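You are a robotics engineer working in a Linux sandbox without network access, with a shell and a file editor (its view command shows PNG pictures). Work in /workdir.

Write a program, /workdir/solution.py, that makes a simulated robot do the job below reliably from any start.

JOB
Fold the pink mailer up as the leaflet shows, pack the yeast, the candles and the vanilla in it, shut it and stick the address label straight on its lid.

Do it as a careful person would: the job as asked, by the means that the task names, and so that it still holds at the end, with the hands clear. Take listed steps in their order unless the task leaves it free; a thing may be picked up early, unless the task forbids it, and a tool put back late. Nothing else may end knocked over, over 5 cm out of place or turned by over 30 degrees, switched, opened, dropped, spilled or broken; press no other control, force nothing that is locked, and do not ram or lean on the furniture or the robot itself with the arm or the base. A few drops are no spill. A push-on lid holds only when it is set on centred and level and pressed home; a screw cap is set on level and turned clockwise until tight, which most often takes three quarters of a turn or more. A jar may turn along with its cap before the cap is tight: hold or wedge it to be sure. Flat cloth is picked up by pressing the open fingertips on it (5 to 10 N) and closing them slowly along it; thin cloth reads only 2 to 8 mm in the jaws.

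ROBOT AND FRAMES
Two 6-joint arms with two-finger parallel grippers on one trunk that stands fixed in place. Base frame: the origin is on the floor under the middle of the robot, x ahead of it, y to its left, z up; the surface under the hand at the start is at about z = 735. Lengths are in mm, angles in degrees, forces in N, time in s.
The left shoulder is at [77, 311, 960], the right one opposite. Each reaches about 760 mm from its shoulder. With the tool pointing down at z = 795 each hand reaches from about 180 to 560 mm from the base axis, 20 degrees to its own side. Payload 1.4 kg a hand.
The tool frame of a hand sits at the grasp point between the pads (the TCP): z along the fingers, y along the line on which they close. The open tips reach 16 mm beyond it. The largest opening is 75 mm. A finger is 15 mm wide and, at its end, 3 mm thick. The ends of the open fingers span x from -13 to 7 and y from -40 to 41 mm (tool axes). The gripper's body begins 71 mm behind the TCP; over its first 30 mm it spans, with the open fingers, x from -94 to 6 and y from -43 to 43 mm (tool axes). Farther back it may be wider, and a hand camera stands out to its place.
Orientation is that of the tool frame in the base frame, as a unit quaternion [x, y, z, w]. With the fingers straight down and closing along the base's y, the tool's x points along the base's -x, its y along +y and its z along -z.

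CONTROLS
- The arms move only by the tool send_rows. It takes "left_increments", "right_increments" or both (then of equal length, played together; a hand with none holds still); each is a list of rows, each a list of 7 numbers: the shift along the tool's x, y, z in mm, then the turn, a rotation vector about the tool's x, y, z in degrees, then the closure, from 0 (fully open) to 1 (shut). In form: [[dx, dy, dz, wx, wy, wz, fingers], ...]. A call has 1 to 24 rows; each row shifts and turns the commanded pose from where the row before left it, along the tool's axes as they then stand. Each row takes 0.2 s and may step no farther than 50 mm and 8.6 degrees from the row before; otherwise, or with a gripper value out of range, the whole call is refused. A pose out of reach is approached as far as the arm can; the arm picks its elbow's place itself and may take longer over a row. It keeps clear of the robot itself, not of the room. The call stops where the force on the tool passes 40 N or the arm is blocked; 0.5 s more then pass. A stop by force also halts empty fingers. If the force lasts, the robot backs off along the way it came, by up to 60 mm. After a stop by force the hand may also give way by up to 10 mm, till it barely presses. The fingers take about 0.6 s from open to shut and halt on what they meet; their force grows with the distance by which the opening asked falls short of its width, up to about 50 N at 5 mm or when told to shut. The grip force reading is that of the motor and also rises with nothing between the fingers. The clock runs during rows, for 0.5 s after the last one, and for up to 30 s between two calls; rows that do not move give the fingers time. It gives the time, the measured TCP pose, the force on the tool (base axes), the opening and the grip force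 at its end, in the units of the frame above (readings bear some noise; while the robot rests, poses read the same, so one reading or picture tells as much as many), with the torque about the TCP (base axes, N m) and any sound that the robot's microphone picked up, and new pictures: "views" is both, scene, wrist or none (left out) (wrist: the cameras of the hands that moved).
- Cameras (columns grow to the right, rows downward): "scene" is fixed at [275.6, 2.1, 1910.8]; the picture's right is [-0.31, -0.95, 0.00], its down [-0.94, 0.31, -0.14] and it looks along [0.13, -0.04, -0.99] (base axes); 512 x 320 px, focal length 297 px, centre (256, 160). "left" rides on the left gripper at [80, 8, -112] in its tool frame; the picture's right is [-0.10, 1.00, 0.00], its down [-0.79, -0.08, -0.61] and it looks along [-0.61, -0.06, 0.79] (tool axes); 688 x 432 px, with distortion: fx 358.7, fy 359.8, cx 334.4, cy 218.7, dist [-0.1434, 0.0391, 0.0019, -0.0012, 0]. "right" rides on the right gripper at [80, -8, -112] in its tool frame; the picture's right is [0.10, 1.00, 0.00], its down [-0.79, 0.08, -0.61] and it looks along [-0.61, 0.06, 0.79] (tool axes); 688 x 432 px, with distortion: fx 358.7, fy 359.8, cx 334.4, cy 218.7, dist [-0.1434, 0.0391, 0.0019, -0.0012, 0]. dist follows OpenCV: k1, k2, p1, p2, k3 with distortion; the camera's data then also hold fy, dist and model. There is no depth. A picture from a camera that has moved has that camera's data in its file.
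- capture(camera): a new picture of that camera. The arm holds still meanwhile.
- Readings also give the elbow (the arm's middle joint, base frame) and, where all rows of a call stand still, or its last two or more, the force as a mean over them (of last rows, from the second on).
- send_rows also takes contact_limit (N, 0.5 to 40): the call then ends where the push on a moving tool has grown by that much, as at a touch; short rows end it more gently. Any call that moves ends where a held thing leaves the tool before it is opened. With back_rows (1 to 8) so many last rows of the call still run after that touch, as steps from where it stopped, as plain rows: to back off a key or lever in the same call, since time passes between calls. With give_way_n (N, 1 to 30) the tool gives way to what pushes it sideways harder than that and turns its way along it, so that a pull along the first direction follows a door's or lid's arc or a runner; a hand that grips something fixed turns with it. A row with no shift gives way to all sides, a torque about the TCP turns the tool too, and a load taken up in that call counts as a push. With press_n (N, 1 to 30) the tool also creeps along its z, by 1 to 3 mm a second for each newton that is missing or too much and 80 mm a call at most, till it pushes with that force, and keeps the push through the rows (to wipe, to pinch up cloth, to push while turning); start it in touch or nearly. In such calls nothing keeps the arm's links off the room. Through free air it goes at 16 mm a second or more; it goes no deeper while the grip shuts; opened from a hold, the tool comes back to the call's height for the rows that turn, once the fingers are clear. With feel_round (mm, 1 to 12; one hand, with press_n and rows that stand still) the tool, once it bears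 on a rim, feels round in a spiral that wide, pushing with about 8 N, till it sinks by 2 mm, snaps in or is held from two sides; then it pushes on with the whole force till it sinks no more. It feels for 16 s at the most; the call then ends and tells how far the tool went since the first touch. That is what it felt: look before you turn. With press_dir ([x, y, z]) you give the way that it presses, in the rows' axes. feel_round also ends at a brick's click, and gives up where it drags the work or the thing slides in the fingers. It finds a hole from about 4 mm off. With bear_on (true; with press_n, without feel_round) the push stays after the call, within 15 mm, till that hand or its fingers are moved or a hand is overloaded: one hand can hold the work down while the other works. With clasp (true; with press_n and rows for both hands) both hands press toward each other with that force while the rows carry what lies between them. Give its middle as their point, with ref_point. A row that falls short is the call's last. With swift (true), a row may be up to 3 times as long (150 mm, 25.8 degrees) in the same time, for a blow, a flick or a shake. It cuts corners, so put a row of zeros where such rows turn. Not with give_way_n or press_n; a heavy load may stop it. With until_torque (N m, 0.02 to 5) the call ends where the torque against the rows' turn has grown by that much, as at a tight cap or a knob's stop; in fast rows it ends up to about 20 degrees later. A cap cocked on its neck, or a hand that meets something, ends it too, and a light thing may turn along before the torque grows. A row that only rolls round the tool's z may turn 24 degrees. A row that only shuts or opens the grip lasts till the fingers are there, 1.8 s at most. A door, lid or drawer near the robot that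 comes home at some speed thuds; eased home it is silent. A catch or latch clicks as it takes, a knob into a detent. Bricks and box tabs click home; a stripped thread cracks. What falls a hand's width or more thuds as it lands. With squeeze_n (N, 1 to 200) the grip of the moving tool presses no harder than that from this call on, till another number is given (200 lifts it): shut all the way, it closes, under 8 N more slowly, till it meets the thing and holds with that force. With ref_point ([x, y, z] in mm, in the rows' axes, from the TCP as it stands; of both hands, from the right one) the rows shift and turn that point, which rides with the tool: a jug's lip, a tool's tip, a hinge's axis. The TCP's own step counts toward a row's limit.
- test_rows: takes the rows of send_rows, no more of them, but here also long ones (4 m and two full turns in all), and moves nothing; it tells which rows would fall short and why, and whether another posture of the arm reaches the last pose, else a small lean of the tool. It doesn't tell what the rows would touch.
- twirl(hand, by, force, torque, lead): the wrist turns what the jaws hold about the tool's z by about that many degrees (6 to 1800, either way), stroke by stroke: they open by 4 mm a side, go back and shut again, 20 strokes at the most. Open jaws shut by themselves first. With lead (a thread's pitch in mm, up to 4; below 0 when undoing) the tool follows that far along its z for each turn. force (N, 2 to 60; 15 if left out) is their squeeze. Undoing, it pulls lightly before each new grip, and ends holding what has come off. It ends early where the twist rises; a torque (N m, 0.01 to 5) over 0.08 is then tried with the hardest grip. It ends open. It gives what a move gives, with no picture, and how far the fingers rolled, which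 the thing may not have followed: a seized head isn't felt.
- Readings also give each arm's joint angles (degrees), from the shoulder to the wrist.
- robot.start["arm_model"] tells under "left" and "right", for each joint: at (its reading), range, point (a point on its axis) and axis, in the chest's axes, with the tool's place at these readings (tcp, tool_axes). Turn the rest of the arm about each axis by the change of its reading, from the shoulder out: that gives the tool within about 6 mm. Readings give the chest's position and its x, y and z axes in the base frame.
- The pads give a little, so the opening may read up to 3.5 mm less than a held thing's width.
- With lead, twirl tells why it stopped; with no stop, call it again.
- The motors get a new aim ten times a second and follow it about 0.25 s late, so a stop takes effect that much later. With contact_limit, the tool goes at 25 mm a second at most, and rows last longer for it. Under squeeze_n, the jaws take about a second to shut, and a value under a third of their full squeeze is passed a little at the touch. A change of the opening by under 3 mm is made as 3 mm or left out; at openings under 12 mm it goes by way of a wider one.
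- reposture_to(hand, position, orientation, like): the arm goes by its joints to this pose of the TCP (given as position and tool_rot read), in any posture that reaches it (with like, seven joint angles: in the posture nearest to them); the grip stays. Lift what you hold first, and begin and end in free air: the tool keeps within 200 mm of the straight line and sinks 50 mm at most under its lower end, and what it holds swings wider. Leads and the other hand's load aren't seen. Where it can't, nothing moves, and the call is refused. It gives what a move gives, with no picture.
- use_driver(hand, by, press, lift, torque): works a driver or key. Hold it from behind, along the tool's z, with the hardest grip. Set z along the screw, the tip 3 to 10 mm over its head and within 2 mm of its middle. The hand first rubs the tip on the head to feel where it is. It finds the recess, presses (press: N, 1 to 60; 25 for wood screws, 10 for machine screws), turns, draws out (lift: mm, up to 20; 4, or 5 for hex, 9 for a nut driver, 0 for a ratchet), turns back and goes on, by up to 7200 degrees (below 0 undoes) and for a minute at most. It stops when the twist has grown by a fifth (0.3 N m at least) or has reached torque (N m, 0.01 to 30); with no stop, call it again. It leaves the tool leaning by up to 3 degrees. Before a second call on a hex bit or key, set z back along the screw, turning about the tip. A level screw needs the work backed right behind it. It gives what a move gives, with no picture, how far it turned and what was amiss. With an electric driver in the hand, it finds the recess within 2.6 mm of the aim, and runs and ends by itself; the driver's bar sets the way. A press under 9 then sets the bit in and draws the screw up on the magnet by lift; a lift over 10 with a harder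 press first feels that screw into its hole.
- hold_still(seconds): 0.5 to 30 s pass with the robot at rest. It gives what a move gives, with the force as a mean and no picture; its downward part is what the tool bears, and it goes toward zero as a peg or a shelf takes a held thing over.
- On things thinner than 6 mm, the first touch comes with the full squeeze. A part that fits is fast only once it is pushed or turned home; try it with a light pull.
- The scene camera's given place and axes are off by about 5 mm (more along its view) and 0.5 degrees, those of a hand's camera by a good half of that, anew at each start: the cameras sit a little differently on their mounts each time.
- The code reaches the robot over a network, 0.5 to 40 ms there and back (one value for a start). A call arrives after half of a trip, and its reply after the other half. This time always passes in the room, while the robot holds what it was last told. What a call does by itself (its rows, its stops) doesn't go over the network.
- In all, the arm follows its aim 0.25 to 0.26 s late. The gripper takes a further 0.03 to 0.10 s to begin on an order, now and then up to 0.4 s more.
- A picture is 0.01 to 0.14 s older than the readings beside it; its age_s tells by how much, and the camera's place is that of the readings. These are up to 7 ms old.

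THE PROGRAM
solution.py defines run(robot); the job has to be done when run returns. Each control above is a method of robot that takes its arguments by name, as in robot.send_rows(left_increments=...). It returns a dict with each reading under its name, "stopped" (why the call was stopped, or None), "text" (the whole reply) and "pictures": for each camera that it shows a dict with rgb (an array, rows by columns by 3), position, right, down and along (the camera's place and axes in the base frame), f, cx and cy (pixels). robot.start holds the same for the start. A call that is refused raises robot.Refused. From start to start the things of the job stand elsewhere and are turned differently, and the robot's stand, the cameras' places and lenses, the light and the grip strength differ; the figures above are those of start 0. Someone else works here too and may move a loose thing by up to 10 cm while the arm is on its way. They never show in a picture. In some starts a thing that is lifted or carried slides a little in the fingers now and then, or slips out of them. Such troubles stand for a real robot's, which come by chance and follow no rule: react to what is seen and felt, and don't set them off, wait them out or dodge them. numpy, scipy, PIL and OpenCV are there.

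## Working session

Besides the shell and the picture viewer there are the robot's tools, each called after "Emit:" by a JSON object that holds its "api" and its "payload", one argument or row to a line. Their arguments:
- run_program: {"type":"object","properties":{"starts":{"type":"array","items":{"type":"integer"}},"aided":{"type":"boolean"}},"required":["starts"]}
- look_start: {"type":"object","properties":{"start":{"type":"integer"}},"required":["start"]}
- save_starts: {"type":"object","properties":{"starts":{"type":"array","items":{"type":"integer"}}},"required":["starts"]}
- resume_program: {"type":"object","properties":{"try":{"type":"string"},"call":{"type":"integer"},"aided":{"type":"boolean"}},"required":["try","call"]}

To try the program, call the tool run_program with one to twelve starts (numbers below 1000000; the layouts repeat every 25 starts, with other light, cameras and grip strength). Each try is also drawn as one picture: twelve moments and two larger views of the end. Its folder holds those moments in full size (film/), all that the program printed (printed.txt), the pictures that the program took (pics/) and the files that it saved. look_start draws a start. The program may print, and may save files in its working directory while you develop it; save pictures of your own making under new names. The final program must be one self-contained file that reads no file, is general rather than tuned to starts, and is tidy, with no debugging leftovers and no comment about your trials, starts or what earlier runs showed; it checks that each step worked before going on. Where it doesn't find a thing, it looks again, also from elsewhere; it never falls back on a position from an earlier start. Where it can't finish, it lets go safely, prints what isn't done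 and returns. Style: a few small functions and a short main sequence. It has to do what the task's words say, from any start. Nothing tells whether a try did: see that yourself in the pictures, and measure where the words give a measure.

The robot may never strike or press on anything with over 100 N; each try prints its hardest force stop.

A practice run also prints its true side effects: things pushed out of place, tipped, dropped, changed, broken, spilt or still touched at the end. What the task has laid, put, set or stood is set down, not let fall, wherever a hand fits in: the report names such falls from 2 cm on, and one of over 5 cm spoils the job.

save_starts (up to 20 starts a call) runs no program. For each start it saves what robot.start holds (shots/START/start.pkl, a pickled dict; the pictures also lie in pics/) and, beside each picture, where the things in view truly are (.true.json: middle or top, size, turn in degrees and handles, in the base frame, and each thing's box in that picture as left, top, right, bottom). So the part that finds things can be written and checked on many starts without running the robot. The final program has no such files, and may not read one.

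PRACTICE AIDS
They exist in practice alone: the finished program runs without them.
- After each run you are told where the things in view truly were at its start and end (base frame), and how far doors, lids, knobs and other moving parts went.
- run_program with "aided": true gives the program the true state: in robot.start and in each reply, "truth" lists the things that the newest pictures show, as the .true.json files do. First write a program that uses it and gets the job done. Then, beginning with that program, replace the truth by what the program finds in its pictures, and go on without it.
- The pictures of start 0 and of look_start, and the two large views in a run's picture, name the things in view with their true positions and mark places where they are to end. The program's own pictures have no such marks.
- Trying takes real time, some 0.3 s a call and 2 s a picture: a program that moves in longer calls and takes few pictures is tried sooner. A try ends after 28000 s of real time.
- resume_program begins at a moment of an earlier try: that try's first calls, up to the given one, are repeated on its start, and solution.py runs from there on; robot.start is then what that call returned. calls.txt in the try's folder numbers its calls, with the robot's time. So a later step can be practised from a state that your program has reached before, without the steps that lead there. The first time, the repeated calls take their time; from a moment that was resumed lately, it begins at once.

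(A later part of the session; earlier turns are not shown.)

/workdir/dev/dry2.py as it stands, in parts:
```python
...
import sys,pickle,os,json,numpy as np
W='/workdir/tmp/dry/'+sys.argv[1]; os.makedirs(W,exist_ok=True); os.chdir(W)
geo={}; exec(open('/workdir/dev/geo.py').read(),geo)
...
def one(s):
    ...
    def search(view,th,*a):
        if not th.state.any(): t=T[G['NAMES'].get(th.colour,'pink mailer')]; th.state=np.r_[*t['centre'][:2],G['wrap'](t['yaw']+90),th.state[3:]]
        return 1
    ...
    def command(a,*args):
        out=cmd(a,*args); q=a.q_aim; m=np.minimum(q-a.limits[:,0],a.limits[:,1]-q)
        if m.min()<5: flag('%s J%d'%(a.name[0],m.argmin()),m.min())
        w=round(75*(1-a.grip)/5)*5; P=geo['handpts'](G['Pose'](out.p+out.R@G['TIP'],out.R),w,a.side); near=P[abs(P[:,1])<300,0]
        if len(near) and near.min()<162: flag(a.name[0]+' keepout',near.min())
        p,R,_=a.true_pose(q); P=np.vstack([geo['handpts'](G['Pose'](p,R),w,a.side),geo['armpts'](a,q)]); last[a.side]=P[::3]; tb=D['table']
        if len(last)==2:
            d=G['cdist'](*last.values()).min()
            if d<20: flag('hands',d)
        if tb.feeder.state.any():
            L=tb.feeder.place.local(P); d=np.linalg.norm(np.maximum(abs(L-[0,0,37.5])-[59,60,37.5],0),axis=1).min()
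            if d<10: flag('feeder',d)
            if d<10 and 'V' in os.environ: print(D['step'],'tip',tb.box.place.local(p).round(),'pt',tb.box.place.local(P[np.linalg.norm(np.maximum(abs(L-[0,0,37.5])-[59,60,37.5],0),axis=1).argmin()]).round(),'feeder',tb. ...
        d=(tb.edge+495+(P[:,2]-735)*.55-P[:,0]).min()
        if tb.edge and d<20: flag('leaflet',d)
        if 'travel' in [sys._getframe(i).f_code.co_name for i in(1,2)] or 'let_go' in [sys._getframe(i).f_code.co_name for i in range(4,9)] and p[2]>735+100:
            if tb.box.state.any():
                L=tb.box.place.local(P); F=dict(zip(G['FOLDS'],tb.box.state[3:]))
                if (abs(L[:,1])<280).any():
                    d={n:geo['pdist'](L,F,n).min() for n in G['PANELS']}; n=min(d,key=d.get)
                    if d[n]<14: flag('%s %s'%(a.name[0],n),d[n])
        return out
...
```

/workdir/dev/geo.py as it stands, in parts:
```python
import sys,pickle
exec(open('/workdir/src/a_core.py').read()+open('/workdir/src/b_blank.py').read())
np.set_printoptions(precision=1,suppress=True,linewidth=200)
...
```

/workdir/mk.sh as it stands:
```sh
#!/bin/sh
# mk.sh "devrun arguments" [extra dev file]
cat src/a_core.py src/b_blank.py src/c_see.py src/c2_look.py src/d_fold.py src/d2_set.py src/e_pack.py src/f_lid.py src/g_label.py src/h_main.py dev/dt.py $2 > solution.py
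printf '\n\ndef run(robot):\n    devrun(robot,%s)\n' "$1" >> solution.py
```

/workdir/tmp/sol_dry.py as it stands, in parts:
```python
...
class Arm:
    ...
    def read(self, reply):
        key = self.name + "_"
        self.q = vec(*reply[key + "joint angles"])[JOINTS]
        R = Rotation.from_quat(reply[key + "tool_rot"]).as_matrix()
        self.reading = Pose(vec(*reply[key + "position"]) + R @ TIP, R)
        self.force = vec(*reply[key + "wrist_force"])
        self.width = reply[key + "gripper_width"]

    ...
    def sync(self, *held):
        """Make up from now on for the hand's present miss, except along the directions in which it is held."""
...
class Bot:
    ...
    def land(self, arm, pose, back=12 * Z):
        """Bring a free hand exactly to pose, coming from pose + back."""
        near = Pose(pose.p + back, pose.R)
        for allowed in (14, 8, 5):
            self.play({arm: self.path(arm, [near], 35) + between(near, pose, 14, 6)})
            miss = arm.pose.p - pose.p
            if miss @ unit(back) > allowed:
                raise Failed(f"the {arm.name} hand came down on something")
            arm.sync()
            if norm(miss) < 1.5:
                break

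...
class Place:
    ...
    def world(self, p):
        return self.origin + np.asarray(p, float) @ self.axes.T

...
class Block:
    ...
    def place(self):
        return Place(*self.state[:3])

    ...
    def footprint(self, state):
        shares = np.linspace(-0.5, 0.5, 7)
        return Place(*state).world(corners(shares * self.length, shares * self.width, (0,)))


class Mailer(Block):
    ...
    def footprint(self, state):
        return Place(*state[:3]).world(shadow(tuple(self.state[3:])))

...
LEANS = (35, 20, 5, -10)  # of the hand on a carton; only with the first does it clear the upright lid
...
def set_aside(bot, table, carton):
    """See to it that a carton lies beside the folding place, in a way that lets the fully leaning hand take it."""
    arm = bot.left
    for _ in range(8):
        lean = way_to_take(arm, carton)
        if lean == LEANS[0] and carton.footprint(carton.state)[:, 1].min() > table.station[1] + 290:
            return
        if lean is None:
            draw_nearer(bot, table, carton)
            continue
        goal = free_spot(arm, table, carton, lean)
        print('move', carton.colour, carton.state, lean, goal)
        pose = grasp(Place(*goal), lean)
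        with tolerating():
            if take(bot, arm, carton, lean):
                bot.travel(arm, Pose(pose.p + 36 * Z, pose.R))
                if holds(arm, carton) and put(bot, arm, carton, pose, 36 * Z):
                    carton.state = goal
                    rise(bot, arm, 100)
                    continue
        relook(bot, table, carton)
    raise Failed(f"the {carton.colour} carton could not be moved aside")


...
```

```bash
cd /workdir; for r in runs/079_*; do awk -v r=$r '/^==/{s=$0; sub(/  resume.*/,"",s)} /TEXT/{ if ($0 !~ /held thing left/) print r, s, $0}' $r/log.txt; done | cut -c10-210 | head -20; sed -i "s/if d\[n\]<14: flag('%s %s'%(a.name\[0\],n),d\[n\])/if d[n]<14: flag('%s %s'%(a.name[0],n),d[n]); 'V' in os.environ and print(D['step'],n,d[n].round(),'tip',tb.box.place.local(p).round(),'pt',L[geo['pdist'](L,F,n).argmin()].round(),[c.state for c in tb.cartons.values()])/" dev/dry2.py; V=1 CAL=1 DY=10 DX=-8 python3 dev/dry2.py 21 | cut -c1-250
```

```text
start3 == lock the left wall   #669 TEXT stopped in row 17 (left hand): the force on the tool passed its limit at 40 N (the readings are from after the stop); the commanded pose is now the measured one
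start3 == lock the left wall   #671 TEXT left hand out of reach, row 1 (row 1: the arm can't take that pose from this posture; short by 0.0 mm and 5.0 degrees)
start7 == lock the left wall   #558 TEXT left hand out of reach, row 3 (row 3: the arm would meet the robot's body; short by 11.0 mm and 0.0 degrees)
start7 == lock the left wall   #559 TEXT left hand out of reach, row 1 (row 1: the arm would meet the robot's body; short by 8.0 mm and 1.0 degrees)
start7 == lock the left wall   #560 TEXT left hand out of reach, row 1 (row 1: the arm would meet the robot's body; short by 15.0 mm and 1.0 degrees)
start7 == lock the left wall   #582 TEXT left hand out of reach, row 3 (row 3: the arm would meet the robot's body; short by 9.0 mm and 0.0 degrees)
start7 == lock the left wall   #583 TEXT left hand out of reach, row 1 (row 1: the arm would meet the robot's body; short by 6.0 mm and 1.0 degrees)
start7 == lock the left wall   #584 TEXT left hand out of reach, row 1 (row 1: the arm would meet the robot's body; short by 13.0 mm and 1.0 degrees)
pack the cartons ('wing', 1) 1.0 tip [ 93. 274.  93.] pt [ 59. 147. 150.] [array([403. , 339.7,   0. ]), array([593. , 339.7,   0. ]), array([502., 378.,  73.])]
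stick on the label tip [-259. -412.   79.] pt [-257. -420.   82.] feeder [ 429.1 -413.    22. ] 8.309558844664384
## 21 t=1146 calls 706 pics 126 edge 308 station [380.   14.7   0. ] views 10 11 10 11
   raise the front wall/stroke l keepout 135; lock the left wall/seat l keepout 161; pack the cartons/<genexpr> l ('wing', 1) 1
```

```bash
cd /workdir; cat > tmp/ed.py <<'E'
def sub(f,a,b,n=1):
    f='/workdir/'+(f if '/' in f else 'src/'+f+'.py'); s=open(f).read(); assert s.count(a)>=1,(f,a); open(f,'w').write(s.replace(a,b) if n==0 else s.replace(a,b,n))
def func(f,name,new):
    import re
    f='/workdir/src/'+f+'.py'; s=open(f).read(); m=re.search(r'^def %s\(.*?(?=^\n\n\S|\Z)'%name,s,re.S|re.M); assert m,name
    open(f,'w').write(s[:m.start()]+new.lstrip('\n')+s[m.end():])
E
python3 - <<'E'
exec(open('/workdir/tmp/ed.py').read())
sub('e_pack','''        if lean == LEANS[0] and carton.footprint(carton.state)[:, 1].min() > table.station[1] + 290:
''','''        clear = min(carton.footprint(carton.state)[:, 1].min() - 290, carton.place.world(-190 * X)[1] - 215) > table.station[1]
        if lean == LEANS[0] and clear:
''')
sub('f_lid','''pose)
            arm.sync()
''','''pose)
            arm.sync(side.axes[:, 1])
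''')
E
sh mk.sh ""; cp solution.py tmp/sol_dry.py; (CAL=2 python3 dev/dry2.py 21 11 15 > tmp/d1.txt 2>&1 & CAL=3 python3 dev/dry2.py 18 19 22 > tmp/d2.txt 2>&1; wait); cat tmp/d1.txt tmp/d2.txt | cut -c1-400; sh mk.sh "truth=True"; (sleep 400; top -bn1 | head -25 > tmp/top.txt) > /dev/null 2>&1 &
```

```text
## 21 t=1163 calls 718 pics 126 edge 308 station [394.1  14.7   0. ] views 10 11 10 10
   raise the front wall/stroke l keepout 152
## 11 t=1145 calls 705 pics 124 edge 244 station [370.1  16.6   0. ] views 9 11 10 10
   raise the front wall/stroke l keepout 151
## 15 t=1167 calls 722 pics 125 edge 304 station [376.8 -37.9   0. ] views 8 11 10 11
   
## 18 t=1167 calls 718 pics 125 edge 208 station [368.   24.5   0. ] views 10 10 10 10
   raise the front wall/stroke l keepout 152; bend the flap/bend_flap l J5 4; bend the flap/rise l J5 4
## 19 t=1165 calls 718 pics 123 edge 288 station [382.9 -38.1   0. ] views 7 11 10 10
   lock the right wall/seat r keepout 160
## 22 t=1181 calls 724 pics 123 edge 196 station [356.  -41.6   0. ] views 7 10 10 10
   
```

Emit:
{"api": "run_program", "payload": {
  "starts": [5,6,8,9,11,15,16,18,19,21,22,23],
  "aided": true
}}

```text
start 5: the program ran to its end; ended at 1031 s after 659 calls; force stops 4, the hardest at 47 N; side effects: none; picture: runs/080_start5/film.png
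truly, at the start (base frame, mm): pink mailer middle [363.0, -24.0, 736.0], turned -100.0 degrees; yeast middle [548.0, 262.0, 745.0], turned 13.0 degrees; pink mailer inside top [367.0, -25.0, 738.0], turned -100.0 degrees; candles middle [566.0, 140.0, 744.0], turned 83.0 degrees; vanilla middle [385.0, 369.0, 744.0], turned 170.0 degrees; address label middle [566.0, -453.0, 810.0], turned -100.0 degrees; pink mailer left wall top middle [393.0, 144.0, 736.0], turned to 0.0 degrees (shut 90.0, open 0.0); pink mailer left inner wall middle [399.0, 181.0, 736.0], turned to 0.0 degrees (shut 90.0, open 0.0); pink mailer left outer wall middle [386.0, 107.0, 736.0], turned to 0.0 degrees (shut 90.0, open 0.0); pink mailer right outer wall middle [341.0, -155.0, 736.0], turned to 0.0 degrees (shut 90.0, open 0.0); pink mailer right front ear middle [249.0, -129.0, 736.0], turned to -0.0 degrees (shut 90.0, open 0.0); pink mailer left front ear middle [291.0, 113.0, 736.0], turned to -0.0 degrees (shut 90.0, open 0.0); pink mailer front wall middle [269.0, -8.0, 736.0], turned to 0.0 degrees (shut 90.0, open 0.0); pink mailer right wall top middle [334.0, -193.0, 736.0], turned to 0.0 degrees (shut 90.0, open 0.0); pink mailer right back ear middle [436.0, -161.0, 736.0], turned to 0.0 degrees (shut 90.0, open 0.0); pink mailer right inner wall middle [328.0, -229.0, 736.0], turned to 0.0 degrees (shut 90.0, open 0.0)
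truly, at the end (base frame, mm): pink mailer middle [443.0, -74.0, 736.0], turned -92.0 degrees; yeast middle [460.0, 284.0, 745.0], turned 92.0 degrees; pink mailer inside top [447.0, -74.0, 738.0], turned -92.0 degrees; candles middle [566.0, 284.0, 744.0], turned 91.0 degrees; vanilla middle [385.0, 369.0, 744.0], turned 170.0 degrees; address label middle [566.0, -453.0, 810.0], turned -100.0 degrees; pink mailer left inner wall middle [448.0, 56.0, 817.0], turned to 8.8 degrees (shut 90.0, open 0.0); pink mailer right inner wall middle [435.0, -279.0, 749.0], turned to 21.2 degrees (shut 90.0, open 0.0); pink mailer left wall top middle [448.0, 75.0, 785.0], turned to 72.6 degrees (shut 90.0, open 0.0); pink mailer right wall top middle [436.0, -244.0, 737.0], turned to 0.2 degrees (shut 90.0, open 0.0); pink mailer right front ear middle [404.0, -168.0, 771.0], turned to 88.4 degrees (shut 90.0, open 0.0); pink mailer right lid wing middle [531.0, -190.0, 862.0], turned to 0.5 degrees (shut 90.0, open 0.0); pink mailer right outer wall middle [437.0, -207.0, 736.0], turned to -0.0 degrees (shut 90.0, open 0.0); pink mailer left outer wall middle [447.0, 51.0, 759.0], turned to 40.6 degrees (shut 90.0, open 0.0); pink mailer left front ear middle [411.0, 25.0, 771.0], turned to 85.2 degrees (shut 90.0, open 0.0); pink mailer right back ear middle [482.0, -170.0, 775.0], turned to 89.6 degrees (shut 90.0, open 0.0)
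truly, parts that move: pink mailer left wall top turns from 90 (shut) to 0 (open) degrees: 0 at the start, 0 to 135.1 on the way, 72.6 at the end; pink mailer left inner wall turns from 90 (shut) to 0 (open) degrees: 0 at the start, -30.1 to 136.4 on the way, 8.8 at the end; pink mailer left outer wall turns from 90 (shut) to 0 (open) degrees: 0 at the start, 0 to 90.7 on the way, 40.6 at the end; pink mailer right outer wall turns from 90 (shut) to 0 (open) degrees: 0 at the start, -1.6 to 0.7 on the way, -0 at the end; pink mailer right front ear turns from 90 (shut) to 0 (open) degrees: -0 at the start, -30.5 to 154.4 on the way, 88.4 at the end; pink mailer left front ear turns from 90 (shut) to 0 (open) degrees: -0 at the start, -30.5 to 153.9 on the way, 85.2 at the end; pink mailer front wall turns from 90 (shut) to 0 (open) degrees: 0 at the start, 0 to 147.7 on the way, 87.5 at the end; pink mailer right wall top turns from 90 (shut) to 0 (open) degrees: 0 at the start, 0 to 0.6 on the way, 0.2 at the end
FAILED lock the left wall the fold stays at 41 degrees

start 6: the program ran to its end; ended at 1213 s after 744 calls; force stops 0; side effects: none; picture: runs/080_start6/film.png
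truly, at the start (base frame, mm): pink mailer middle [383.0, -192.0, 736.0], turned -83.0 degrees; yeast middle [295.0, 108.0, 745.0], turned 147.0 degrees; pink mailer inside top [387.0, -192.0, 738.0], turned -83.0 degrees; candles middle [421.0, 176.0, 744.0], turned -90.0 degrees; vanilla middle [507.0, 62.0, 744.0], turned -38.0 degrees; address label middle [539.0, -505.0, 810.0], turned -95.0 degrees; pink mailer front wall middle [288.0, -204.0, 736.0], turned to 0.0 degrees (shut 90.0, open 0.0); pink mailer right front ear middle [305.0, -326.0, 736.0], turned to -0.0 degrees (shut 90.0, open 0.0); pink mailer right outer wall middle [400.0, -324.0, 736.0], turned to 0.0 degrees (shut 90.0, open 0.0); pink mailer left front ear middle [274.0, -83.0, 736.0], turned to -0.0 degrees (shut 90.0, open 0.0); pink mailer back wall middle [478.0, -180.0, 736.0], turned to -0.0 degrees (shut 90.0, open 0.0); pink mailer left outer wall middle [366.0, -60.0, 736.0], turned to 0.0 degrees (shut 90.0, open 0.0); pink mailer right wall top middle [405.0, -362.0, 736.0], turned to 0.0 degrees (shut 90.0, open 0.0); pink mailer right back ear middle [492.0, -302.0, 736.0], turned to 0.0 degrees (shut 90.0, open 0.0); pink mailer left wall top middle [362.0, -23.0, 736.0], turned to 0.0 degrees (shut 90.0, open 0.0); pink mailer right inner wall middle [409.0, -399.0, 736.0], turned to 0.0 degrees (shut 90.0, open 0.0)
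truly, at the end (base frame, mm): pink mailer middle [416.0, -44.0, 736.0], turned -90.0 degrees; yeast middle [534.0, 279.0, 745.0], turned -90.0 degrees; pink mailer inside top [420.0, -44.0, 738.0], turned -90.0 degrees; candles middle [424.0, 282.0, 744.0], turned -89.0 degrees; vanilla middle [637.0, 280.0, 744.0], turned -90.0 degrees; address label middle [539.0, -505.0, 810.0], turned -95.0 degrees; pink mailer left wall top middle [416.0, 97.0, 794.0], turned to 30.6 degrees (shut 90.0, open 0.0); pink mailer right inner wall middle [415.0, -250.0, 749.0], turned to 21.3 degrees (shut 90.0, open 0.0); pink mailer left inner wall middle [416.0, 66.0, 809.0], turned to 78.3 degrees (shut 90.0, open 0.0); pink mailer right wall top middle [415.0, -215.0, 737.0], turned to 0.3 degrees (shut 90.0, open 0.0); pink mailer right front ear middle [380.0, -139.0, 771.0], turned to 88.9 degrees (shut 90.0, open 0.0); pink mailer left outer wall middle [416.0, 76.0, 764.0], turned to 52.0 degrees (shut 90.0, open 0.0); pink mailer right lid wing middle [508.0, -157.0, 862.0], turned to 0.5 degrees (shut 90.0, open 0.0); pink mailer left lid wing middle [509.0, 69.0, 862.0], turned to -0.0 degrees (shut 90.0, open 0.0); pink mailer left front ear middle [381.0, 52.0, 771.0], turned to 89.2 degrees (shut 90.0, open 0.0); pink mailer right outer wall middle [415.0, -177.0, 737.0], turned to 0.1 degrees (shut 90.0, open 0.0)
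truly, parts that move: pink mailer front wall turns from 90 (shut) to 0 (open) degrees: 0 at the start, 0 to 147.8 on the way, 87.5 at the end; pink mailer right front ear turns from 90 (shut) to 0 (open) degrees: -0 at the start, -30.9 to 155.1 on the way, 88.9 at the end; pink mailer right outer wall turns from 90 (shut) to 0 (open) degrees: 0 at the start, -0.8 to 0.3 on the way, 0.1 at the end; pink mailer left front ear turns from 90 (shut) to 0 (open) degrees: -0 at the start, -30.9 to 154.4 on the way, 89.2 at the end; pink mailer back wall turns from 90 (shut) to 0 (open) degrees: -0 at the start, -0 to 109.5 on the way, 76.1 at the end; pink mailer left outer wall turns from 90 (shut) to 0 (open) degrees: 0 at the start, 0 to 91.2 on the way, 52 at the end; pink mailer right wall top turns from 90 (shut) to 0 (open) degrees: 0 at the start, -0.3 to 0.4 on the way, 0.3 at the end; pink mailer right back ear turns from 90 (shut) to 0 (open) degrees: 0 at the start, -1.4 to 155.4 on the way, 90.1 at the end
FAILED lock the left wall the fold stays at 52 degrees

start 8: the program ran to its end; ended at 927 s after 580 calls; force stops 0; side effects: none; picture: runs/080_start8/film.png
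truly, at the start (base frame, mm): pink mailer middle [411.0, -176.0, 736.0], turned -78.0 degrees; yeast middle [304.0, 128.0, 745.0], turned -82.0 degrees; pink mailer inside top [415.0, -175.0, 738.0], turned -78.0 degrees; candles middle [416.0, 163.0, 744.0], turned 112.0 degrees; vanilla middle [461.0, 253.0, 744.0], turned -14.0 degrees; address label middle [552.0, -428.0, 810.0], turned -102.0 degrees; pink mailer front wall middle [317.0, -196.0, 736.0], turned to 0.0 degrees (shut 90.0, open 0.0); pink mailer left front ear middle [292.0, -76.0, 736.0], turned to -0.0 degrees (shut 90.0, open 0.0); pink mailer left outer wall middle [383.0, -46.0, 736.0], turned to 0.0 degrees (shut 90.0, open 0.0); pink mailer right front ear middle [344.0, -315.0, 736.0], turned to -0.0 degrees (shut 90.0, open 0.0); pink mailer back wall middle [505.0, -155.0, 736.0], turned to -0.0 degrees (shut 90.0, open 0.0); pink mailer right outer wall middle [438.0, -306.0, 736.0], turned to 0.0 degrees (shut 90.0, open 0.0); pink mailer left wall top middle [375.0, -8.0, 736.0], turned to 0.0 degrees (shut 90.0, open 0.0); pink mailer left back ear middle [478.0, -36.0, 736.0], turned to 0.0 degrees (shut 90.0, open 0.0); pink mailer right wall top middle [446.0, -343.0, 736.0], turned to 0.0 degrees (shut 90.0, open 0.0); pink mailer left inner wall middle [367.0, 28.0, 736.0], turned to 0.0 degrees (shut 90.0, open 0.0)
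truly, at the end (base frame, mm): pink mailer middle [413.0, -17.0, 736.0], turned -89.0 degrees; yeast middle [424.0, 382.0, 745.0], turned -89.0 degrees; pink mailer inside top [417.0, -17.0, 738.0], turned -89.0 degrees; candles middle [521.0, 307.0, 744.0], turned 91.0 degrees; vanilla middle [416.0, 310.0, 744.0], turned -89.0 degrees; address label middle [552.0, -428.0, 810.0], turned -102.0 degrees; pink mailer left inner wall middle [411.0, 189.0, 749.0], turned to 20.9 degrees (shut 90.0, open 0.0); pink mailer right inner wall middle [415.0, -222.0, 749.0], turned to 21.4 degrees (shut 90.0, open 0.0); pink mailer left front ear middle [331.0, 101.0, 767.0], turned to -32.3 degrees (shut 90.0, open 0.0); pink mailer right front ear middle [332.0, -135.0, 767.0], turned to -33.9 degrees (shut 90.0, open 0.0); pink mailer left wall top middle [411.0, 154.0, 737.0], turned to 0.3 degrees (shut 90.0, open 0.0); pink mailer right wall top middle [414.0, -188.0, 737.0], turned to 0.4 degrees (shut 90.0, open 0.0); pink mailer left outer wall middle [411.0, 116.0, 737.0], turned to 0.0 degrees (shut 90.0, open 0.0); pink mailer right outer wall middle [414.0, -150.0, 736.0], turned to -0.0 degrees (shut 90.0, open 0.0); pink mailer right back ear middle [468.0, -112.0, 779.0], turned to 89.0 degrees (shut 90.0, open 0.0); pink mailer left back ear middle [467.0, 79.0, 779.0], turned to 89.3 degrees (shut 90.0, open 0.0)
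truly, parts that move: pink mailer front wall turns from 90 (shut) to 0 (open) degrees: 0 at the start, 0 to 158.1 on the way, 81.7 at the end; pink mailer left front ear turns from 90 (shut) to 0 (open) degrees: -0 at the start, -68 to 0.3 on the way, -32.3 at the end; pink mailer left outer wall turns from 90 (shut) to 0 (open) degrees: 0 at the start, 0 to 2.3 on the way, 0 at the end; pink mailer right front ear turns from 90 (shut) to 0 (open) degrees: -0 at the start, -68 to 0.4 on the way, -33.9 at the end; pink mailer back wall turns from 90 (shut) to 0 (open) degrees: -0 at the start, -0 to 111.5 on the way, 59.2 at the end; pink mailer right outer wall turns from 90 (shut) to 0 (open) degrees: 0 at the start, -1.5 to 0 on the way, -0 at the end; pink mailer left wall top turns from 90 (shut) to 0 (open) degrees: 0 at the start, 0 to 0.5 on the way, 0.3 at the end; pink mailer left back ear turns from 90 (shut) to 0 (open) degrees: 0 at the start, -2 to 156.2 on the way, 89.3 at the end
FAILED turn in the left front ear the fold stays at -32 degrees

start 9: the program ran to its end; ended at 1274 s after 751 calls; force stops 0; side effects: none; picture: runs/080_start9/film.png
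truly, at the start (base frame, mm): pink mailer middle [382.0, -182.0, 736.0], turned -76.0 degrees; yeast middle [300.0, 159.0, 745.0], turned -30.0 degrees; pink mailer inside top [386.0, -181.0, 738.0], turned -76.0 degrees; candles middle [451.0, 85.0, 744.0], turned -122.0 degrees; vanilla middle [473.0, 313.0, 744.0], turned -58.0 degrees; address label middle [469.0, -546.0, 810.0], turned -69.0 degrees; pink mailer front wall middle [290.0, -206.0, 736.0], turned to 0.0 degrees (shut 90.0, open 0.0); pink mailer right front ear middle [321.0, -324.0, 736.0], turned to -0.0 degrees (shut 90.0, open 0.0); pink mailer right outer wall middle [415.0, -311.0, 736.0], turned to 0.0 degrees (shut 90.0, open 0.0); pink mailer left front ear middle [261.0, -87.0, 736.0], turned to -0.0 degrees (shut 90.0, open 0.0); pink mailer back wall middle [476.0, -159.0, 736.0], turned to -0.0 degrees (shut 90.0, open 0.0); pink mailer left outer wall middle [350.0, -53.0, 736.0], turned to 0.0 degrees (shut 90.0, open 0.0); pink mailer right wall top middle [424.0, -348.0, 736.0], turned to 0.0 degrees (shut 90.0, open 0.0); pink mailer right back ear middle [504.0, -278.0, 736.0], turned to 0.0 degrees (shut 90.0, open 0.0); pink mailer left wall top middle [340.0, -17.0, 736.0], turned to 0.0 degrees (shut 90.0, open 0.0); pink mailer right inner wall middle [434.0, -384.0, 736.0], turned to 0.0 degrees (shut 90.0, open 0.0)
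truly, at the end (base frame, mm): pink mailer middle [452.0, -48.0, 736.0], turned -106.0 degrees; yeast middle [579.0, 274.0, 745.0], turned -90.0 degrees; pink mailer inside top [455.0, -49.0, 738.0], turned -106.0 degrees; candles middle [580.0, 350.0, 744.0], turned -90.0 degrees; vanilla middle [473.0, 313.0, 744.0], turned -58.0 degrees; address label middle [469.0, -546.0, 810.0], turned -69.0 degrees; pink mailer left inner wall middle [495.0, 105.0, 786.0], turned to 70.9 degrees (shut 90.0, open 0.0); pink mailer right inner wall middle [395.0, -246.0, 750.0], turned to 21.4 degrees (shut 90.0, open 0.0); pink mailer left front ear middle [434.0, 65.0, 776.0], turned to 71.8 degrees (shut 90.0, open 0.0); pink mailer left wall top middle [498.0, 114.0, 752.0], turned to 28.9 degrees (shut 90.0, open 0.0); pink mailer right wall top middle [404.0, -212.0, 737.0], turned to 0.1 degrees (shut 90.0, open 0.0); pink mailer right lid wing middle [509.0, -182.0, 862.0], turned to 0.5 degrees (shut 90.0, open 0.0); pink mailer right front ear middle [381.0, -127.0, 777.0], turned to 88.4 degrees (shut 90.0, open 0.0); pink mailer left outer wall middle [488.0, 79.0, 743.0], turned to 11.4 degrees (shut 90.0, open 0.0); pink mailer right outer wall middle [415.0, -176.0, 737.0], turned to 0.4 degrees (shut 90.0, open 0.0); pink mailer left lid wing middle [572.0, 35.0, 862.0], turned to 0.0 degrees (shut 90.0, open 0.0)
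truly, parts that move: pink mailer front wall turns from 90 (shut) to 0 (open) degrees: 0 at the start, 0 to 145.7 on the way, 71 at the end; pink mailer right front ear turns from 90 (shut) to 0 (open) degrees: -0 at the start, -25.5 to 154.4 on the way, 88.4 at the end; pink mailer right outer wall turns from 90 (shut) to 0 (open) degrees: 0 at the start, -1.6 to 0.4 on the way, 0.4 at the end; pink mailer left front ear turns from 90 (shut) to 0 (open) degrees: -0 at the start, -25.5 to 155 on the way, 71.8 at the end; pink mailer back wall turns from 90 (shut) to 0 (open) degrees: -0 at the start, -0 to 111 on the way, 76.1 at the end; pink mailer left outer wall turns from 90 (shut) to 0 (open) degrees: 0 at the start, -0.1 to 90.4 on the way, 11.4 at the end; pink mailer right wall top turns from 90 (shut) to 0 (open) degrees: 0 at the start, 0 to 0.2 on the way, 0.1 at the end; pink mailer right back ear turns from 90 (shut) to 0 (open) degrees: 0 at the start, -1.4 to 153.3 on the way, 85.3 at the end
FAILED lock the left wall the fold stays at 11 degrees

start 11: the program ran to its end; ended at 1211 s after 732 calls; force stops 1, the hardest at 42 N; side effects: none; picture: runs/080_start11/film.png
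truly, at the start (base frame, mm): pink mailer middle [397.0, -89.0, 736.0], turned -116.0 degrees; yeast middle [420.0, 229.0, 745.0], turned 170.0 degrees; pink mailer inside top [401.0, -91.0, 738.0], turned -116.0 degrees; candles middle [587.0, 216.0, 744.0], turned 68.0 degrees; vanilla middle [386.0, 410.0, 744.0], turned -99.0 degrees; address label middle [536.0, -382.0, 810.0], turned -97.0 degrees; pink mailer left front ear middle [366.0, 63.0, 736.0], turned to -0.0 degrees (shut 90.0, open 0.0); pink mailer left inner wall middle [489.0, 98.0, 736.0], turned to 0.0 degrees (shut 90.0, open 0.0); pink mailer left wall top middle [472.0, 64.0, 736.0], turned to 0.0 degrees (shut 90.0, open 0.0); pink mailer left outer wall middle [456.0, 30.0, 736.0], turned to 0.0 degrees (shut 90.0, open 0.0); pink mailer front wall middle [311.0, -47.0, 736.0], turned to 0.0 degrees (shut 90.0, open 0.0); pink mailer right inner wall middle [305.0, -276.0, 736.0], turned to 0.0 degrees (shut 90.0, open 0.0); label feeder middle [576.0, -387.0, 772.0], turned -97.0 degrees; pink mailer left back ear middle [536.0, -21.0, 736.0], turned to 0.0 degrees (shut 90.0, open 0.0); pink mailer right wall top middle [322.0, -242.0, 736.0], turned to 0.0 degrees (shut 90.0, open 0.0); pink mailer right back ear middle [428.0, -241.0, 736.0], turned to 0.0 degrees (shut 90.0, open 0.0)
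truly, at the end (base frame, mm): pink mailer middle [451.0, 19.0, 736.0], turned -106.0 degrees; yeast middle [477.0, 351.0, 745.0], turned 91.0 degrees; pink mailer inside top [454.0, 18.0, 738.0], turned -106.0 degrees; candles middle [589.0, 350.0, 744.0], turned 90.0 degrees; vanilla middle [386.0, 410.0, 744.0], turned -99.0 degrees; address label middle [536.0, -382.0, 810.0], turned -97.0 degrees; pink mailer left wall top middle [488.0, 154.0, 794.0], turned to 48.8 degrees (shut 90.0, open 0.0); pink mailer right inner wall middle [395.0, -179.0, 749.0], turned to 21.1 degrees (shut 90.0, open 0.0); pink mailer left inner wall middle [479.0, 122.0, 808.0], turned to 61.3 degrees (shut 90.0, open 0.0); pink mailer right wall top middle [405.0, -146.0, 737.0], turned to 0.3 degrees (shut 90.0, open 0.0); pink mailer right front ear middle [389.0, -63.0, 772.0], turned to 88.5 degrees (shut 90.0, open 0.0); pink mailer left outer wall middle [483.0, 134.0, 764.0], turned to 51.8 degrees (shut 90.0, open 0.0); pink mailer left lid wing middle [570.0, 103.0, 862.0], turned to 0.3 degrees (shut 90.0, open 0.0); pink mailer left front ear middle [441.0, 121.0, 772.0], turned to 88.9 degrees (shut 90.0, open 0.0); pink mailer right lid wing middle [509.0, -115.0, 862.0], turned to 0.0 degrees (shut 90.0, open 0.0); pink mailer right outer wall middle [415.0, -109.0, 737.0], turned to 0.0 degrees (shut 90.0, open 0.0)
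truly, parts that move: pink mailer left front ear turns from 90 (shut) to 0 (open) degrees: -0 at the start, -42 to 154 on the way, 88.9 at the end; pink mailer left inner wall turns from 90 (shut) to 0 (open) degrees: 0 at the start, 0 to 136.9 on the way, 61.3 at the end; pink mailer left wall top turns from 90 (shut) to 0 (open) degrees: 0 at the start, 0 to 91.6 on the way, 48.8 at the end; pink mailer left outer wall turns from 90 (shut) to 0 (open) degrees: 0 at the start, -2.1 to 90.6 on the way, 51.8 at the end; pink mailer front wall turns from 90 (shut) to 0 (open) degrees: 0 at the start, 0 to 150.6 on the way, 85 at the end; pink mailer right inner wall turns from 90 (shut) to 0 (open) degrees: 0 at the start, 0 to 45.7 on the way, 21.1 at the end; pink mailer left back ear turns from 90 (shut) to 0 (open) degrees: 0 at the start, -1.4 to 154.2 on the way, 89.3 at the end; pink mailer right wall top turns from 90 (shut) to 0 (open) degrees: 0 at the start, 0 to 0.6 on the way, 0.3 at the end
FAILED lock the left wall the fold stays at 52 degrees

start 15: the program ran to its end; ended at 1224 s after 745 calls; force stops 1, the hardest at 57 N; side effects: none; picture: runs/080_start15/film.png
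truly, at the start (base frame, mm): pink mailer middle [435.0, -192.0, 736.0], turned -109.0 degrees; yeast middle [372.0, 35.0, 745.0], turned 122.0 degrees; pink mailer inside top [439.0, -193.0, 738.0], turned -109.0 degrees; candles middle [534.0, 110.0, 744.0], turned -85.0 degrees; vanilla middle [481.0, 240.0, 744.0], turned 100.0 degrees; address label middle [518.0, -521.0, 810.0], turned -88.0 degrees; pink mailer right front ear middle [305.0, -276.0, 736.0], turned to -0.0 degrees (shut 90.0, open 0.0); pink mailer front wall middle [345.0, -160.0, 736.0], turned to 0.0 degrees (shut 90.0, open 0.0); pink mailer right outer wall middle [391.0, -318.0, 736.0], turned to 0.0 degrees (shut 90.0, open 0.0); pink mailer right wall top middle [378.0, -353.0, 736.0], turned to 0.0 degrees (shut 90.0, open 0.0); pink mailer right inner wall middle [366.0, -388.0, 736.0], turned to 0.0 degrees (shut 90.0, open 0.0); pink mailer right back ear middle [484.0, -339.0, 736.0], turned to 0.0 degrees (shut 90.0, open 0.0); pink mailer left front ear middle [387.0, -45.0, 736.0], turned to -0.0 degrees (shut 90.0, open 0.0); pink mailer back wall middle [526.0, -224.0, 736.0], turned to -0.0 degrees (shut 90.0, open 0.0); pink mailer left outer wall middle [479.0, -67.0, 736.0], turned to 0.0 degrees (shut 90.0, open 0.0); pink mailer left wall top middle [492.0, -31.0, 736.0], turned to 0.0 degrees (shut 90.0, open 0.0)
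truly, at the end (base frame, mm): pink mailer middle [439.0, -44.0, 736.0], turned -105.0 degrees; yeast middle [596.0, 281.0, 745.0], turned 91.0 degrees; pink mailer inside top [443.0, -45.0, 738.0], turned -105.0 degrees; candles middle [484.0, 279.0, 744.0], turned -90.0 degrees; vanilla middle [384.0, 279.0, 744.0], turned 90.0 degrees; address label middle [518.0, -521.0, 810.0], turned -88.0 degrees; pink mailer left inner wall middle [476.0, 93.0, 793.0], turned to 77.1 degrees (shut 90.0, open 0.0); pink mailer right inner wall middle [385.0, -242.0, 749.0], turned to 21.2 degrees (shut 90.0, open 0.0); pink mailer left wall top middle [482.0, 115.0, 766.0], turned to 34.8 degrees (shut 90.0, open 0.0); pink mailer right wall top middle [395.0, -209.0, 737.0], turned to 0.3 degrees (shut 90.0, open 0.0); pink mailer left front ear middle [420.0, 60.0, 776.0], turned to 89.9 degrees (shut 90.0, open 0.0); pink mailer right front ear middle [371.0, -124.0, 776.0], turned to 88.8 degrees (shut 90.0, open 0.0); pink mailer right lid wing middle [498.0, -177.0, 862.0], turned to 0.6 degrees (shut 90.0, open 0.0); pink mailer left outer wall middle [473.0, 82.0, 750.0], turned to 22.4 degrees (shut 90.0, open 0.0); pink mailer right outer wall middle [404.0, -172.0, 737.0], turned to 0.1 degrees (shut 90.0, open 0.0); pink mailer left lid wing middle [557.0, 41.0, 862.0], turned to 0.0 degrees (shut 90.0, open 0.0)
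truly, parts that move: pink mailer right front ear turns from 90 (shut) to 0 (open) degrees: -0 at the start, -44.1 to 154.9 on the way, 88.8 at the end; pink mailer front wall turns from 90 (shut) to 0 (open) degrees: 0 at the start, 0 to 151.1 on the way, 72.7 at the end; pink mailer right outer wall turns from 90 (shut) to 0 (open) degrees: 0 at the start, -1.2 to 0.2 on the way, 0.1 at the end; pink mailer right wall top turns from 90 (shut) to 0 (open) degrees: 0 at the start, 0 to 0.5 on the way, 0.3 at the end; pink mailer right inner wall turns from 90 (shut) to 0 (open) degrees: 0 at the start, 0 to 44.9 on the way, 21.2 at the end; pink mailer right back ear turns from 90 (shut) to 0 (open) degrees: 0 at the start, -1.3 to 154.4 on the way, 87.5 at the end; pink mailer left front ear turns from 90 (shut) to 0 (open) degrees: -0 at the start, -44.1 to 155.4 on the way, 89.9 at the end; pink mailer back wall turns from 90 (shut) to 0 (open) degrees: -0 at the start, -0 to 111.1 on the way, 76.5 at the end
FAILED lock the left wall the fold stays at 22 degrees

start 16: the program ran to its end; ended at 1232 s after 741 calls; force stops 1, the hardest at 44 N; side effects: none; picture: runs/080_start16/film.png
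truly, at the start (base frame, mm): pink mailer middle [423.0, -97.0, 736.0], turned -66.0 degrees; yeast middle [325.0, 271.0, 745.0], turned 148.0 degrees; pink mailer inside top [426.0, -95.0, 738.0], turned -66.0 degrees; candles middle [470.0, 403.0, 744.0], turned -42.0 degrees; vanilla middle [480.0, 281.0, 744.0], turned -64.0 degrees; address label middle [447.0, -411.0, 810.0], turned -126.0 degrees; pink mailer left inner wall middle [337.0, 93.0, 736.0], turned to 0.0 degrees (shut 90.0, open 0.0); pink mailer left wall top middle [353.0, 59.0, 736.0], turned to 0.0 degrees (shut 90.0, open 0.0); pink mailer left outer wall middle [368.0, 25.0, 736.0], turned to 0.0 degrees (shut 90.0, open 0.0); pink mailer left back ear middle [459.0, 54.0, 736.0], turned to 0.0 degrees (shut 90.0, open 0.0); pink mailer left lid wing middle [551.0, 85.0, 736.0], turned to 0.0 degrees (shut 90.0, open 0.0); pink mailer left front ear middle [286.0, -23.0, 736.0], turned to -0.0 degrees (shut 90.0, open 0.0); label feeder middle [480.0, -435.0, 772.0], turned -126.0 degrees; pink mailer back wall middle [510.0, -57.0, 736.0], turned to -0.0 degrees (shut 90.0, open 0.0); pink mailer right front ear middle [386.0, -247.0, 736.0], turned to -0.0 degrees (shut 90.0, open 0.0); pink mailer lid middle [596.0, -19.0, 736.0], turned to -0.0 degrees (shut 90.0, open 0.0)
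truly, at the end (base frame, mm): pink mailer middle [460.0, -20.0, 736.0], turned -106.0 degrees; yeast middle [628.0, 316.0, 745.0], turned 90.0 degrees; pink mailer inside top [464.0, -21.0, 738.0], turned -106.0 degrees; candles middle [470.0, 403.0, 744.0], turned -42.0 degrees; vanilla middle [526.0, 316.0, 744.0], turned -89.0 degrees; address label middle [447.0, -411.0, 810.0], turned -126.0 degrees; pink mailer right inner wall middle [403.0, -218.0, 749.0], turned to 21.5 degrees (shut 90.0, open 0.0); pink mailer left inner wall middle [500.0, 119.0, 787.0], turned to 60.0 degrees (shut 90.0, open 0.0); pink mailer left wall top middle [506.0, 139.0, 758.0], turned to 54.9 degrees (shut 90.0, open 0.0); pink mailer left front ear middle [443.0, 85.0, 777.0], turned to 86.6 degrees (shut 90.0, open 0.0); pink mailer right wall top middle [413.0, -184.0, 737.0], turned to 0.2 degrees (shut 90.0, open 0.0); pink mailer right lid wing middle [517.0, -154.0, 862.0], turned to 0.4 degrees (shut 90.0, open 0.0); pink mailer right front ear middle [390.0, -99.0, 777.0], turned to 88.8 degrees (shut 90.0, open 0.0); pink mailer right outer wall middle [423.0, -148.0, 737.0], turned to 0.0 degrees (shut 90.0, open 0.0); pink mailer left outer wall middle [496.0, 106.0, 746.0], turned to 15.3 degrees (shut 90.0, open 0.0); pink mailer right back ear middle [474.0, -127.0, 775.0], turned to 81.7 degrees (shut 90.0, open 0.0)
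truly, parts that move: pink mailer left inner wall turns from 90 (shut) to 0 (open) degrees: 0 at the start, 0 to 137.1 on the way, 60 at the end; pink mailer left wall top turns from 90 (shut) to 0 (open) degrees: 0 at the start, 0 to 100.5 on the way, 54.9 at the end; pink mailer left outer wall turns from 90 (shut) to 0 (open) degrees: 0 at the start, -0.1 to 90.5 on the way, 15.3 at the end; pink mailer left back ear turns from 90 (shut) to 0 (open) degrees: 0 at the start, -1.5 to 153.3 on the way, 86.6 at the end; pink mailer left lid wing turns from 90 (shut) to 0 (open) degrees: 0 at the start, 0 to 0 on the way, 0 at the end; pink mailer left front ear turns from 90 (shut) to 0 (open) degrees: -0 at the start, -33.6 to 154.3 on the way, 86.6 at the end; pink mailer back wall turns from 90 (shut) to 0 (open) degrees: -0 at the start, -0 to 111.4 on the way, 76.1 at the end; pink mailer right front ear turns from 90 (shut) to 0 (open) degrees: -0 at the start, -33.6 to 154.6 on the way, 88.8 at the end
FAILED lock the left wall the fold stays at 15 degrees

start 18: the program ran to its end; ended at 1136 s after 707 calls; force stops 9, the hardest at 66 N; side effects: none; picture: runs/080_start18/film.png
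truly, at the start (base frame, mm): pink mailer middle [317.0, -53.0, 736.0], turned -97.0 degrees; yeast middle [418.0, 411.0, 745.0], turned -24.0 degrees; pink mailer inside top [321.0, -54.0, 738.0], turned -97.0 degrees; candles middle [462.0, 224.0, 744.0], turned 106.0 degrees; vanilla middle [319.0, 394.0, 744.0], turned -59.0 degrees; address label middle [466.0, -380.0, 810.0], turned -80.0 degrees; pink mailer front wall middle [222.0, -42.0, 736.0], turned to 0.0 degrees (shut 90.0, open 0.0); pink mailer left inner wall middle [341.0, 154.0, 736.0], turned to 0.0 degrees (shut 90.0, open 0.0); pink mailer left wall top middle [337.0, 117.0, 736.0], turned to 0.0 degrees (shut 90.0, open 0.0); pink mailer right front ear middle [209.0, -164.0, 736.0], turned to -0.0 degrees (shut 90.0, open 0.0); pink mailer right outer wall middle [301.0, -185.0, 736.0], turned to 0.0 degrees (shut 90.0, open 0.0); pink mailer back wall middle [412.0, -64.0, 736.0], turned to -0.0 degrees (shut 90.0, open 0.0); pink mailer left front ear middle [237.0, 80.0, 736.0], turned to -0.0 degrees (shut 90.0, open 0.0); pink mailer left outer wall middle [332.0, 79.0, 736.0], turned to 0.0 degrees (shut 90.0, open 0.0); pink mailer right wall top middle [297.0, -223.0, 736.0], turned to 0.0 degrees (shut 90.0, open 0.0); pink mailer right back ear middle [397.0, -186.0, 736.0], turned to 0.0 degrees (shut 90.0, open 0.0)
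truly, at the end (base frame, mm): pink mailer middle [442.0, 15.0, 737.0], turned -101.0 degrees; yeast middle [418.0, 411.0, 745.0], turned -24.0 degrees; pink mailer inside top [445.0, 14.0, 738.0], turned -101.0 degrees; candles middle [505.0, 344.0, 744.0], turned 90.0 degrees; vanilla middle [266.0, 419.0, 744.0], turned -90.0 degrees; address label middle [466.0, -380.0, 810.0], turned -80.0 degrees; pink mailer left inner wall middle [474.0, 175.0, 791.0], turned to 19.9 degrees (shut 90.0, open 0.0); pink mailer right inner wall middle [401.0, -187.0, 748.0], turned to 19.4 degrees (shut 90.0, open 0.0); pink mailer left wall top middle [474.0, 179.0, 754.0], turned to 65.1 degrees (shut 90.0, open 0.0); pink mailer left front ear middle [415.0, 126.0, 777.0], turned to 71.6 degrees (shut 90.0, open 0.0); pink mailer right wall top middle [408.0, -152.0, 737.0], turned to 0.3 degrees (shut 90.0, open 0.0); pink mailer right front ear middle [377.0, -69.0, 777.0], turned to 89.0 degrees (shut 90.0, open 0.0); pink mailer right lid wing middle [512.0, -114.0, 862.0], turned to -1.2 degrees (shut 90.0, open 0.0); pink mailer left outer wall middle [467.0, 145.0, 744.0], turned to 11.8 degrees (shut 90.0, open 0.0); pink mailer right outer wall middle [415.0, -115.0, 737.0], turned to -0.0 degrees (shut 90.0, open 0.0); pink mailer left lid wing middle [555.0, 107.0, 862.0], turned to 0.3 degrees (shut 90.0, open 0.0)
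truly, parts that move: pink mailer front wall turns from 90 (shut) to 0 (open) degrees: 0 at the start, 0 to 148.4 on the way, 70.4 at the end; pink mailer left inner wall turns from 90 (shut) to 0 (open) degrees: 0 at the start, -27.8 to 136.9 on the way, 19.9 at the end; pink mailer left wall top turns from 90 (shut) to 0 (open) degrees: 0 at the start, -0.2 to 135.6 on the way, 65.1 at the end; pink mailer right front ear turns from 90 (shut) to 0 (open) degrees: -0 at the start, -33.7 to 155 on the way, 89 at the end; pink mailer right outer wall turns from 90 (shut) to 0 (open) degrees: 0 at the start, 0 to 2.3 on the way, -0 at the end; pink mailer back wall turns from 90 (shut) to 0 (open) degrees: -0 at the start, -0 to 110.8 on the way, 76 at the end; pink mailer left front ear turns from 90 (shut) to 0 (open) degrees: -0 at the start, -33.7 to 154.4 on the way, 71.6 at the end; pink mailer left outer wall turns from 90 (shut) to 0 (open) degrees: 0 at the start, -1.3 to 90.5 on the way, 11.8 at the end
FAILED lock the left wall the fold stays at 12 degrees

start 19: the program ran to its end; ended at 1329 s after 779 calls; force stops 2, the hardest at 42 N; side effects: none; picture: runs/080_start19/film.png
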